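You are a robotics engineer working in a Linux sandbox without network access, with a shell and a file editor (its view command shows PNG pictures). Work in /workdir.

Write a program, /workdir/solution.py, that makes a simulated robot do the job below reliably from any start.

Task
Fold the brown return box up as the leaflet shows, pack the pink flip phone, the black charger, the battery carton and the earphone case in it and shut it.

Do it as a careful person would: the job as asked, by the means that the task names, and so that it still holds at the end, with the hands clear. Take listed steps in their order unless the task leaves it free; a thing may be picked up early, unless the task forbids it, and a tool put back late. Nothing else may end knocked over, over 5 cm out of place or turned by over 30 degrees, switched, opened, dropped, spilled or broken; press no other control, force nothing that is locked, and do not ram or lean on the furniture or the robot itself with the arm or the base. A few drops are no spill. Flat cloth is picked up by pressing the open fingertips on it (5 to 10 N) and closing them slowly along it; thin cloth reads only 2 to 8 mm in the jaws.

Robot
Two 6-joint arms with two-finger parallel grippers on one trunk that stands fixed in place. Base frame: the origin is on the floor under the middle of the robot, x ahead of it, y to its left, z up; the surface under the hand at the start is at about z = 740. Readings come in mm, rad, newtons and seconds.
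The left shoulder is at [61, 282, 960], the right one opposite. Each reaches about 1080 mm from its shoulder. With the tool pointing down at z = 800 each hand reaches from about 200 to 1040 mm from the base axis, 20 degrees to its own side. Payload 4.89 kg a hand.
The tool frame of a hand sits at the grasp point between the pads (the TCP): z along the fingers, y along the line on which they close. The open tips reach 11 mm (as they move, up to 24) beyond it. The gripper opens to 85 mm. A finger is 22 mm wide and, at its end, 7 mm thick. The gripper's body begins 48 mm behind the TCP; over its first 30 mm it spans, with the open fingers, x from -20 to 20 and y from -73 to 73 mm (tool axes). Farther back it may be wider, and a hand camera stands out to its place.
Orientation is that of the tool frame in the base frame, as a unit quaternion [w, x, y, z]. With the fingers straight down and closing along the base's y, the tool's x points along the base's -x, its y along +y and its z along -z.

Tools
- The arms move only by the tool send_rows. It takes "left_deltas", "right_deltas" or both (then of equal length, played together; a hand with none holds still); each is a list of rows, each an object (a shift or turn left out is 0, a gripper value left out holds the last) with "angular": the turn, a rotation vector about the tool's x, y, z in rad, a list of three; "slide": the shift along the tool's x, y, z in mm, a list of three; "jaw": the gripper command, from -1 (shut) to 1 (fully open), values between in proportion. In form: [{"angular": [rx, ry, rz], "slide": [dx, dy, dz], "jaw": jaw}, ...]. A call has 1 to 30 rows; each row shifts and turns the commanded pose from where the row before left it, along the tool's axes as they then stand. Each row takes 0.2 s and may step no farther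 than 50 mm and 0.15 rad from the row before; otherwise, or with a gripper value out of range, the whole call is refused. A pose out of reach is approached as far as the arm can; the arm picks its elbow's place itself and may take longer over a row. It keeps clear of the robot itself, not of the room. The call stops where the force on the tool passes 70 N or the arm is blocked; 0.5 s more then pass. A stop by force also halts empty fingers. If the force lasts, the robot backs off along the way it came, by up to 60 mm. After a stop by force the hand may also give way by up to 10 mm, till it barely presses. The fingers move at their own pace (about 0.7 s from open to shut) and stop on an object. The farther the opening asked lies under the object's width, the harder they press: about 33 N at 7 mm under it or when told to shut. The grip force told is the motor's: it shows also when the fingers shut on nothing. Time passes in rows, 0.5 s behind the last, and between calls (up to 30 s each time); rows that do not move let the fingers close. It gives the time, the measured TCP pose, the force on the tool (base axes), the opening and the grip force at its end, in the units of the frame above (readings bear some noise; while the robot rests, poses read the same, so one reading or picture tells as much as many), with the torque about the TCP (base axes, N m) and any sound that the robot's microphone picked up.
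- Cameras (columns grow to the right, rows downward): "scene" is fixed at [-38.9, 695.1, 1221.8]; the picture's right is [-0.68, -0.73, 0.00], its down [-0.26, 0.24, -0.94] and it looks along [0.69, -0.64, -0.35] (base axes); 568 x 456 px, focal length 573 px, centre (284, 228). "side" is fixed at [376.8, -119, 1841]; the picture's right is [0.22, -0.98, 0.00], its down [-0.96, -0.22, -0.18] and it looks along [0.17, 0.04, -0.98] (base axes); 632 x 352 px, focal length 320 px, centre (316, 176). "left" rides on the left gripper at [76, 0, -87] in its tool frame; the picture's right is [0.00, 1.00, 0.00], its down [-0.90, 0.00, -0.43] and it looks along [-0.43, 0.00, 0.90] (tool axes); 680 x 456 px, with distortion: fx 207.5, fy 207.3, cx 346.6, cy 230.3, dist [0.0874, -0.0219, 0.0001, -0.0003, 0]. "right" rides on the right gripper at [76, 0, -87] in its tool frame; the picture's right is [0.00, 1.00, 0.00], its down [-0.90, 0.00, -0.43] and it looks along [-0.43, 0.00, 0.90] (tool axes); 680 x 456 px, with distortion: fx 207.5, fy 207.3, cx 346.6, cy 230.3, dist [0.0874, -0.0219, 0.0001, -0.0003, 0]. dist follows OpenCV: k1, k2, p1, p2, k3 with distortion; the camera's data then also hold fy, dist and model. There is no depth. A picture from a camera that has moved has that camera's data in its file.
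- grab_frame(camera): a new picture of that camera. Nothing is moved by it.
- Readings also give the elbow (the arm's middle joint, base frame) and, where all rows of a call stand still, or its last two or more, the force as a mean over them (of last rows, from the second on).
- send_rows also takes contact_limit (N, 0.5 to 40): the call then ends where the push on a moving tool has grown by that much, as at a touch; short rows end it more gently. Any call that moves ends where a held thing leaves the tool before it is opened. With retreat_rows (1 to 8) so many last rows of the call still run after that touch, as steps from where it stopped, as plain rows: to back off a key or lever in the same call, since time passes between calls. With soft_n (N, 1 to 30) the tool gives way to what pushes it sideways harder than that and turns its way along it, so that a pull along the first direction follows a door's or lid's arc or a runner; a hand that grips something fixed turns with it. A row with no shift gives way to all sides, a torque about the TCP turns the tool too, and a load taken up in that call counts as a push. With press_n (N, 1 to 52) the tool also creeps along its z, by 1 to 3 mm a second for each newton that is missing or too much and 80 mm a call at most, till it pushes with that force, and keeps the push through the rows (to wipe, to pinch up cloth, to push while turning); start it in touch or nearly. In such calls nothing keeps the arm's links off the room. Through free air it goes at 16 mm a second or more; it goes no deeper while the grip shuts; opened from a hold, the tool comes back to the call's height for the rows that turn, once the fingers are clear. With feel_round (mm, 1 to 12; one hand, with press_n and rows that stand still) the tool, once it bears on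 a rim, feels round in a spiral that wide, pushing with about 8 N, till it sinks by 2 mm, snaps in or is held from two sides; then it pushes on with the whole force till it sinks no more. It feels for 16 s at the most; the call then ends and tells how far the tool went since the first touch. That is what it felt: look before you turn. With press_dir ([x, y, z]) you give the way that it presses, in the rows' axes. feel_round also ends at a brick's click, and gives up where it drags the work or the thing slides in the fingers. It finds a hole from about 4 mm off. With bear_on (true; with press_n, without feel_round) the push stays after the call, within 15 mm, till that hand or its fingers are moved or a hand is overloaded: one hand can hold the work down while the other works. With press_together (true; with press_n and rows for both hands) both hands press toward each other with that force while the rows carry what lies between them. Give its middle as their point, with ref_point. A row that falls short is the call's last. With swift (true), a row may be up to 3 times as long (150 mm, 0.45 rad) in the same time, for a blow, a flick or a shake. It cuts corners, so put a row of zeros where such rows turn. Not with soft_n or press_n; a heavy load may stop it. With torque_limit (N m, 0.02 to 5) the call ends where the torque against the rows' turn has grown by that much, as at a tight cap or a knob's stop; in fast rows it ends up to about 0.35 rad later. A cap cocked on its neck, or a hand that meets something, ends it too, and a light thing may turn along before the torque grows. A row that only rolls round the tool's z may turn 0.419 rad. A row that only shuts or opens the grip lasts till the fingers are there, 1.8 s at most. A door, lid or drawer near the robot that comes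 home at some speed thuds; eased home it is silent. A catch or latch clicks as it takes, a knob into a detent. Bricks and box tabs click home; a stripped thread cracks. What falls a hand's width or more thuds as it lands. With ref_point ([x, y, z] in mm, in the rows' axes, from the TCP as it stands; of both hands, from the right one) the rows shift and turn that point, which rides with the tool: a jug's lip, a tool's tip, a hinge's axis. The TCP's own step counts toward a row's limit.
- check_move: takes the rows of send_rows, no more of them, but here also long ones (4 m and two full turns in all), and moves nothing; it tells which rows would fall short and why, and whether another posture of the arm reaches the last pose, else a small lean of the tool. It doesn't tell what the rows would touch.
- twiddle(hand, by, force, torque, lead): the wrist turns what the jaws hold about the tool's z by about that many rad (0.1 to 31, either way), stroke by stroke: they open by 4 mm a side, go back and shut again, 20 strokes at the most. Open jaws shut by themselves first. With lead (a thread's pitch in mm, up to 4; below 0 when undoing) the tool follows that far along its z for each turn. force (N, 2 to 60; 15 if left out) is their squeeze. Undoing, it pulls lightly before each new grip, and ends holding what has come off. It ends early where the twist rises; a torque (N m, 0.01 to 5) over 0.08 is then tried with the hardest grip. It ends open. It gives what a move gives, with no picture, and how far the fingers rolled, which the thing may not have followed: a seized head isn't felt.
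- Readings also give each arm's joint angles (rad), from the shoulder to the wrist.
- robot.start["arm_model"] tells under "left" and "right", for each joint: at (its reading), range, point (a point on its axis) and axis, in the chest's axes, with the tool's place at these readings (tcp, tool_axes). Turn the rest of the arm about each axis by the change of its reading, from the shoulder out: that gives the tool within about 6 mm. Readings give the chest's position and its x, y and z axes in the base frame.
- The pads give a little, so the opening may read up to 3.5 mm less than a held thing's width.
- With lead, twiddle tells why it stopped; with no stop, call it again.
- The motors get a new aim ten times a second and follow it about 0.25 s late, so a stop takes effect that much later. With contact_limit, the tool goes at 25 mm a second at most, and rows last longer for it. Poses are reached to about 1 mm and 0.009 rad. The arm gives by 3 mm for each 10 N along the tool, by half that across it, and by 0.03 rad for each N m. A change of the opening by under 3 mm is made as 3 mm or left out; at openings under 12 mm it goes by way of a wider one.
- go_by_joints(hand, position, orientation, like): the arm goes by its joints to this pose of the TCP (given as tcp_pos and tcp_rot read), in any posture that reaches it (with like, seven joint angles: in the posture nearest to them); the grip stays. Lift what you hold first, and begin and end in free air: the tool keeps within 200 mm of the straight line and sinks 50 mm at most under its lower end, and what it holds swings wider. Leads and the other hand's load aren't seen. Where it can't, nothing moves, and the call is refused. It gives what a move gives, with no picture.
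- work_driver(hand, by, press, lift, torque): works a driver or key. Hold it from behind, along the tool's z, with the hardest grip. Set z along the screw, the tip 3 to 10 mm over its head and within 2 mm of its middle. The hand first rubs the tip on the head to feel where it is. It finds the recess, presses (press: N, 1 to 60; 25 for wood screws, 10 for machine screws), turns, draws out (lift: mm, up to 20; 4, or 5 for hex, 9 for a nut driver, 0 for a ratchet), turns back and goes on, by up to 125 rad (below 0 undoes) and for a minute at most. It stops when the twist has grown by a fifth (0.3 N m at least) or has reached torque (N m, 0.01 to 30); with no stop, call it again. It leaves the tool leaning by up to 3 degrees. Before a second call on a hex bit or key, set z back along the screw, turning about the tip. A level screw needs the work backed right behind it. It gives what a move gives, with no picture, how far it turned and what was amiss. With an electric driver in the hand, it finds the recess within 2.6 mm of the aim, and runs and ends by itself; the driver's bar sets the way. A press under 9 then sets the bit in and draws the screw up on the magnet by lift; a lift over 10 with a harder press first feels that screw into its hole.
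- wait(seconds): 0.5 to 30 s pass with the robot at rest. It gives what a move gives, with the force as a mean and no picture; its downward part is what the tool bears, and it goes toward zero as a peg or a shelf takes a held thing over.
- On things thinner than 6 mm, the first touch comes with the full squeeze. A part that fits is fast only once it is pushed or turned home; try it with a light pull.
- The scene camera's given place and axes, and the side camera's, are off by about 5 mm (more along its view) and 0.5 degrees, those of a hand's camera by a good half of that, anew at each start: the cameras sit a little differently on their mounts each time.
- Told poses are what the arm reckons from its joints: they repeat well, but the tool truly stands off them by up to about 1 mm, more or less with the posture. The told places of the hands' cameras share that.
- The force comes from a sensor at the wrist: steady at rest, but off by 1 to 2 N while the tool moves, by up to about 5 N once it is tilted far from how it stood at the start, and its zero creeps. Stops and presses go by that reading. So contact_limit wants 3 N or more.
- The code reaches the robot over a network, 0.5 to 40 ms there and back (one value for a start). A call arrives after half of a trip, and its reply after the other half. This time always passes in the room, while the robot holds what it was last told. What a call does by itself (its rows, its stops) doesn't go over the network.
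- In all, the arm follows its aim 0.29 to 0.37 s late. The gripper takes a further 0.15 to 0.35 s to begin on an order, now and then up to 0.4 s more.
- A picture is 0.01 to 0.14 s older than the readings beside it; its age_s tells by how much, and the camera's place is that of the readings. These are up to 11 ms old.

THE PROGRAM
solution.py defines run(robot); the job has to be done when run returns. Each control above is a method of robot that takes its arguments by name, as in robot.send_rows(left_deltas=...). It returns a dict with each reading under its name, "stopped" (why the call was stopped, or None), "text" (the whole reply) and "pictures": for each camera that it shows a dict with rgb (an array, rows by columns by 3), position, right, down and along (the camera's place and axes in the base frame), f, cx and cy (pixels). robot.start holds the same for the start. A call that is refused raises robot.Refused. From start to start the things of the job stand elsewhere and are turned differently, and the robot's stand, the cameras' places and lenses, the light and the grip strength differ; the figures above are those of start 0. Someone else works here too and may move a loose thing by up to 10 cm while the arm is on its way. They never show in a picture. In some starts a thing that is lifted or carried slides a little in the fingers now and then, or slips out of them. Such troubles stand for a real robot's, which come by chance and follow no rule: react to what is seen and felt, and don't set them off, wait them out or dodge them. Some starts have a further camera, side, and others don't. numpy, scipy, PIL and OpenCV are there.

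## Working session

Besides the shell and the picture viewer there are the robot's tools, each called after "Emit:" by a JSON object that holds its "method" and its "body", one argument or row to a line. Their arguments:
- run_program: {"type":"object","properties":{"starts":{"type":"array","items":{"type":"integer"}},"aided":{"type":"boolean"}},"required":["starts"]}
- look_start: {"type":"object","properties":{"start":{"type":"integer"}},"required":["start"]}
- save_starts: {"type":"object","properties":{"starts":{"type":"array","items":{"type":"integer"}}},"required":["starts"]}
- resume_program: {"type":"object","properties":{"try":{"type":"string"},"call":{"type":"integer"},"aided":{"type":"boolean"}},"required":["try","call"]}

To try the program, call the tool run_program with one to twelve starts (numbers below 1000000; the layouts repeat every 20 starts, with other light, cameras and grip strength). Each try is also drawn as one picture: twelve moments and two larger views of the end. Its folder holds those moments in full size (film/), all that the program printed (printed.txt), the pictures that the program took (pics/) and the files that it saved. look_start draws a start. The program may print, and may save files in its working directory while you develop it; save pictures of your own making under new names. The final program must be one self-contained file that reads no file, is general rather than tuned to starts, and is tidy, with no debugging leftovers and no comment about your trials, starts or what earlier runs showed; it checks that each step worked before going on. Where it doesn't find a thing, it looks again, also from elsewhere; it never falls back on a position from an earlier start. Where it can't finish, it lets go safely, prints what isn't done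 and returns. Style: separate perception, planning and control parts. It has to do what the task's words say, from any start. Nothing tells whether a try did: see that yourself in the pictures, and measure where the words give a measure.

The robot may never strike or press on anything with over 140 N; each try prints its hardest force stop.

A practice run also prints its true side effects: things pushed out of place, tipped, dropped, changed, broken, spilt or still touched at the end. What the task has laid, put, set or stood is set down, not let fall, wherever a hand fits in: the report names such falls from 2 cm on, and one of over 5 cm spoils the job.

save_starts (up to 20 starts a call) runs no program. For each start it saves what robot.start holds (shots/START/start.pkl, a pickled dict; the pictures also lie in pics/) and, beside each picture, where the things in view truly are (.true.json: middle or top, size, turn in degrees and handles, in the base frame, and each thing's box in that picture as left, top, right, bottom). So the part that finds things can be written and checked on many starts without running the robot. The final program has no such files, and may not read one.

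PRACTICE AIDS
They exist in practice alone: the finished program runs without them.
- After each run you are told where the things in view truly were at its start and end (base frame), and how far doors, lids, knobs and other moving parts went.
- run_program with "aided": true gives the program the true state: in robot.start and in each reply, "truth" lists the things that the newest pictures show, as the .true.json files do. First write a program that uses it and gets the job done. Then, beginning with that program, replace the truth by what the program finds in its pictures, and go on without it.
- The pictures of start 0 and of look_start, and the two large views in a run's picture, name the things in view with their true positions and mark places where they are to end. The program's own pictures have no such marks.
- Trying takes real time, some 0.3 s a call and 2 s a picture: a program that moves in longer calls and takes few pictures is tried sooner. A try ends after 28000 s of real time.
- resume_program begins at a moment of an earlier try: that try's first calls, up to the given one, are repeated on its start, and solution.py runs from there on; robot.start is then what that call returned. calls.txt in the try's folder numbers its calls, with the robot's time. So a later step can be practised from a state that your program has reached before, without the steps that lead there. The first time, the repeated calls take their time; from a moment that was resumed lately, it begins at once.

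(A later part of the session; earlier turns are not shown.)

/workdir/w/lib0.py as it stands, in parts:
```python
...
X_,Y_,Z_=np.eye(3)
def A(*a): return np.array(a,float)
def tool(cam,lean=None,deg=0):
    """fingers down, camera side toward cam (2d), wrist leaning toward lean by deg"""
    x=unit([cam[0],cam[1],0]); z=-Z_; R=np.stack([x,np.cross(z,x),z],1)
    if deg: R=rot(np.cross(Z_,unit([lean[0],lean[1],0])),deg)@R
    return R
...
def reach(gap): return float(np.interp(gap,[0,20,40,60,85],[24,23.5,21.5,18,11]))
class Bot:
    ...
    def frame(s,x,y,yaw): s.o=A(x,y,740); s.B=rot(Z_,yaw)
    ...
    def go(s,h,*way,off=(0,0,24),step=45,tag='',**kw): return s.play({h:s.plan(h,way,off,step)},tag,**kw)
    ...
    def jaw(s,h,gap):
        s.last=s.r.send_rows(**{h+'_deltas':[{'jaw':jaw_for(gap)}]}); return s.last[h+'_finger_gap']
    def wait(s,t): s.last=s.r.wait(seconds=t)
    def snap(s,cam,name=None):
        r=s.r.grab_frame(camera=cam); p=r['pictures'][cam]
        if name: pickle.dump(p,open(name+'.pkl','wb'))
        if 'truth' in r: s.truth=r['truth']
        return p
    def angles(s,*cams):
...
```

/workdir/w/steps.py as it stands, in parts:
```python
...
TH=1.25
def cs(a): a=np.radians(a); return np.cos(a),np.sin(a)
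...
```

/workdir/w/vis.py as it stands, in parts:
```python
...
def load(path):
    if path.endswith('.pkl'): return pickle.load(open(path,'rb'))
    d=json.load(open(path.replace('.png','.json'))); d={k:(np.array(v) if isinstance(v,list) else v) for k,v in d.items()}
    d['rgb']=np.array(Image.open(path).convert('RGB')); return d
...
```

Emit:
{"method": "run_program", "body": {
  "starts": [9],
  "aided": true
}}

```text
start 9: the program ran to its end; ended at 116 s after 53 calls; force stops 0; side effects: bx is still touched; picture: runs/015_start9/film.png
truly, at the start (base frame, mm): brown return box middle [629.0, -100.0, 741.0], turned -83.0 degrees; pink flip phone middle [537.0, 185.0, 749.0], turned -157.0 degrees; brown return box inside top [631.0, -100.0, 743.0], turned -83.0 degrees; black charger middle [765.0, 135.0, 751.0], turned -138.0 degrees; battery carton middle [707.0, -326.0, 748.0], turned -56.0 degrees; earphone case middle [620.0, -394.0, 750.0], turned -144.0 degrees; brown return box left back ear middle [702.0, 23.0, 741.0], turned to 0.0 degrees (shut 90.0, open 0.0); brown return box left lid wing middle [788.0, 24.0, 741.0], turned to 0.0 degrees (shut 90.0, open 0.0); brown return box left side middle [615.0, 12.0, 741.0], turned to 0.0 degrees (shut 90.0, open 0.0); brown return box right front ear middle [554.0, -224.0, 741.0], turned to -0.0 degrees (shut 90.0, open 0.0); brown return box right side middle [644.0, -213.0, 741.0], turned to 0.0 degrees (shut 90.0, open 0.0); brown return box left front ear middle [525.0, 0.0, 741.0], turned to -0.0 degrees (shut 90.0, open 0.0); leaflet middle [1037.0, 152.0, 873.0], turned -89.0 degrees; brown return box back wall middle [717.0, -89.0, 741.0], turned to -0.0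 degrees (shut 90.0, open 0.0); blue charging lead middle [756.0, 485.0, 742.0]; brown return box right back ear middle [731.0, -201.0, 741.0], turned to 0.0 degrees (shut 90.0, open 0.0)
truly, at the end (base frame, mm): brown return box middle [631.0, -101.0, 741.0], turned -83.0 degrees; pink flip phone middle [537.0, 185.0, 749.0], turned -157.0 degrees; brown return box inside top [633.0, -101.0, 743.0], turned -83.0 degrees; black charger middle [765.0, 135.0, 751.0], turned -138.0 degrees; battery carton middle [707.0, -326.0, 748.0], turned -56.0 degrees; earphone case middle [620.0, -394.0, 750.0], turned -144.0 degrees; brown return box right back ear middle [702.0, -166.0, 768.0], turned to 92.1 degrees (shut 90.0, open 0.0); brown return box back wall middle [719.0, -90.0, 741.0], turned to 0.0 degrees (shut 90.0, open 0.0); brown return box right side middle [644.0, -197.0, 762.0], turned to 75.5 degrees (shut 90.0, open 0.0); brown return box right front ear middle [578.0, -179.0, 769.0], turned to 91.8 degrees (shut 90.0, open 0.0); brown return box left back ear middle [684.0, -20.0, 769.0], turned to 92.3 degrees (shut 90.0, open 0.0); brown return box left front ear middle [561.0, -38.0, 769.0], turned to 92.8 degrees (shut 90.0, open 0.0); brown return box front wall middle [544.0, -112.0, 742.0], turned to 0.0 degrees (shut 90.0, open 0.0); brown return box left side middle [619.0, -4.0, 762.0], turned to 74.8 degrees (shut 90.0, open 0.0); brown return box inner wall middle [495.0, -118.0, 742.0], turned to -0.0 degrees (shut 90.0, open 0.0); brown return box wall top middle [519.0, -115.0, 742.0], turned to -0.0 degrees (shut 90.0, open 0.0)
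truly, parts that move: brown return box left back ear turns from 90 (shut) to 0 (open) degrees: 0 at the start, 0 to 169.3 on the way, 92.3 at the end; brown return box left lid wing turns from 90 (shut) to 0 (open) degrees: 0 at the start, 0 to 0 on the way, 0 at the end; brown return box left side turns from 90 (shut) to 0 (open) degrees: 0 at the start, 0 to 130.2 on the way, 74.8 at the end; brown return box right front ear turns from 90 (shut) to 0 (open) degrees: -0 at the start, -0 to 168.4 on the way, 91.8 at the end; brown return box right side turns from 90 (shut) to 0 (open) degrees: 0 at the start, 0 to 131.5 on the way, 75.5 at the end; brown return box left front ear turns from 90 (shut) to 0 (open) degrees: -0 at the start, -0 to 169.6 on the way, 92.8 at the end; brown return box back wall turns from 90 (shut) to 0 (open) degrees: -0 at the start, -0 to -0 on the way, 0 at the end; brown return box right back ear turns from 90 (shut) to 0 (open) degrees: 0 at the start, 0 to 168.5 on the way, 92.1 at the end
hold r [44.9  1.4  2.6] e [ 0.3  1.3 11.6] F [-0.1 -2.9 26.8] g 42.0
edge l [-144.8   -0.1    1.1] e [-4.6 -0.2  0.6] F [-12.5   0.4   4. ] g 0.0
lift l [-141.4    0.3   16. ] e [-5.   0.3 -1.1] F [-12.4   0.7  -0.7] g 0.0
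fold l [-81.1  -0.2  28.6] e [-0.9 -0.2  0.6] F [-2.4 -1.2  3. ] g 0.0
  ANG 27.0 ls=74 (array([1.1, 0.9, 1. ]), -83.0, 0)
hold l [-44.1   0.9   2.7] e [ 0.5  1.  11.7] F [-3.9 -3.4 26. ] g 42.3
edge r [146.   -0.4   1. ] e [ 5.7 -0.4  0.5] F [18.2  0.5  2.5] g 0.0
lift r [142.   -0.3  17.1] e [ 5.6 -0.3 -0. ] F [16.7  0.5  1.1] g 0.0
fold r [81.1 -0.1 29.5] e [ 0.9 -0.2  1.5] F [2.6 0.3 3.8] g 0.0
  ANG 53.2 ls=74 rs=75 (array([0.2, 2. , 1. ]), -83.0, 0)
ear r [ 87.  -23.4  11.1] e [-0.  -0.5 -0.1] F [ 0.1  0.5 -0.7] g 13.3
  ANG 62.4 ls=74 rfe=168 rs=89 (array([0.2, 2. , 1. ]), -83.0, 0)
  ANG 65.5 ls=74 rfe=92 rs=75 (array([0.2, 2. , 1. ]), -83.0, 0)
ear r [87.5 23.3 10.5] e [ 0.6  0.3 -0.7] F [ 0.3 -0.2 -0.7] g 13.3
  ANG 73.8 ls=74 rbe=168 rfe=92 rs=89 (array([1.2, 1.9, 1. ]), -83.0, 0)
  ANG 76.8 ls=74 rbe=92 rfe=92 rs=76 (array([1.2, 1.9, 1. ]), -83.0, 0)
hold r [44.6  0.7  2.5] e [-0.1  0.7 11.6] F [-2.3 -2.7 27.5] g 42.3
  ANG 88.0 ls=74 rbe=92 rfe=92 rs=76 (array([1.2, 1.9, 1. ]), -83.0, 0)
ear l [-86.8  22.5  11.9] e [ 0.2 -0.6  0.7] F [-0.5  0.7 -0.3] g 13.3
  ANG 95.3 lbe=169 ls=87 rbe=92 rfe=92 rs=76 (array([1.2, 1.9, 1. ]), -83.0, 0)
  ANG 98.2 lbe=92 ls=75 rbe=92 rfe=92 rs=76 (array([1.2, 1.9, 1. ]), -83.0, 0)
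ear l [-87.3 -23.6  11.6] e [-0.3 -0.5  0.4] F [-0.2  0.  -0.2] g 13.6
  ANG 105.6 lbe=92 lfe=170 ls=86 rbe=92 rfe=92 rs=76 (array([1.2, 1.9, 1. ]), -83.0, 0)
  ANG 108.5 lbe=92 lfe=93 ls=75 rbe=92 rfe=92 rs=76 (array([1.2, 1.9, 1. ]), -83.0, 0)
hold r [23.3 25.1  4.4] e [-1.1  0.8 11.4] F [-2.5 -6.4 29.3] g 42.3
  ANG 116.0 lbe=92 lfe=93 ls=75 rbe=92 rfe=92 rs=76 (array([1.2, 1.9, 1. ]), -83.0, 0)
```

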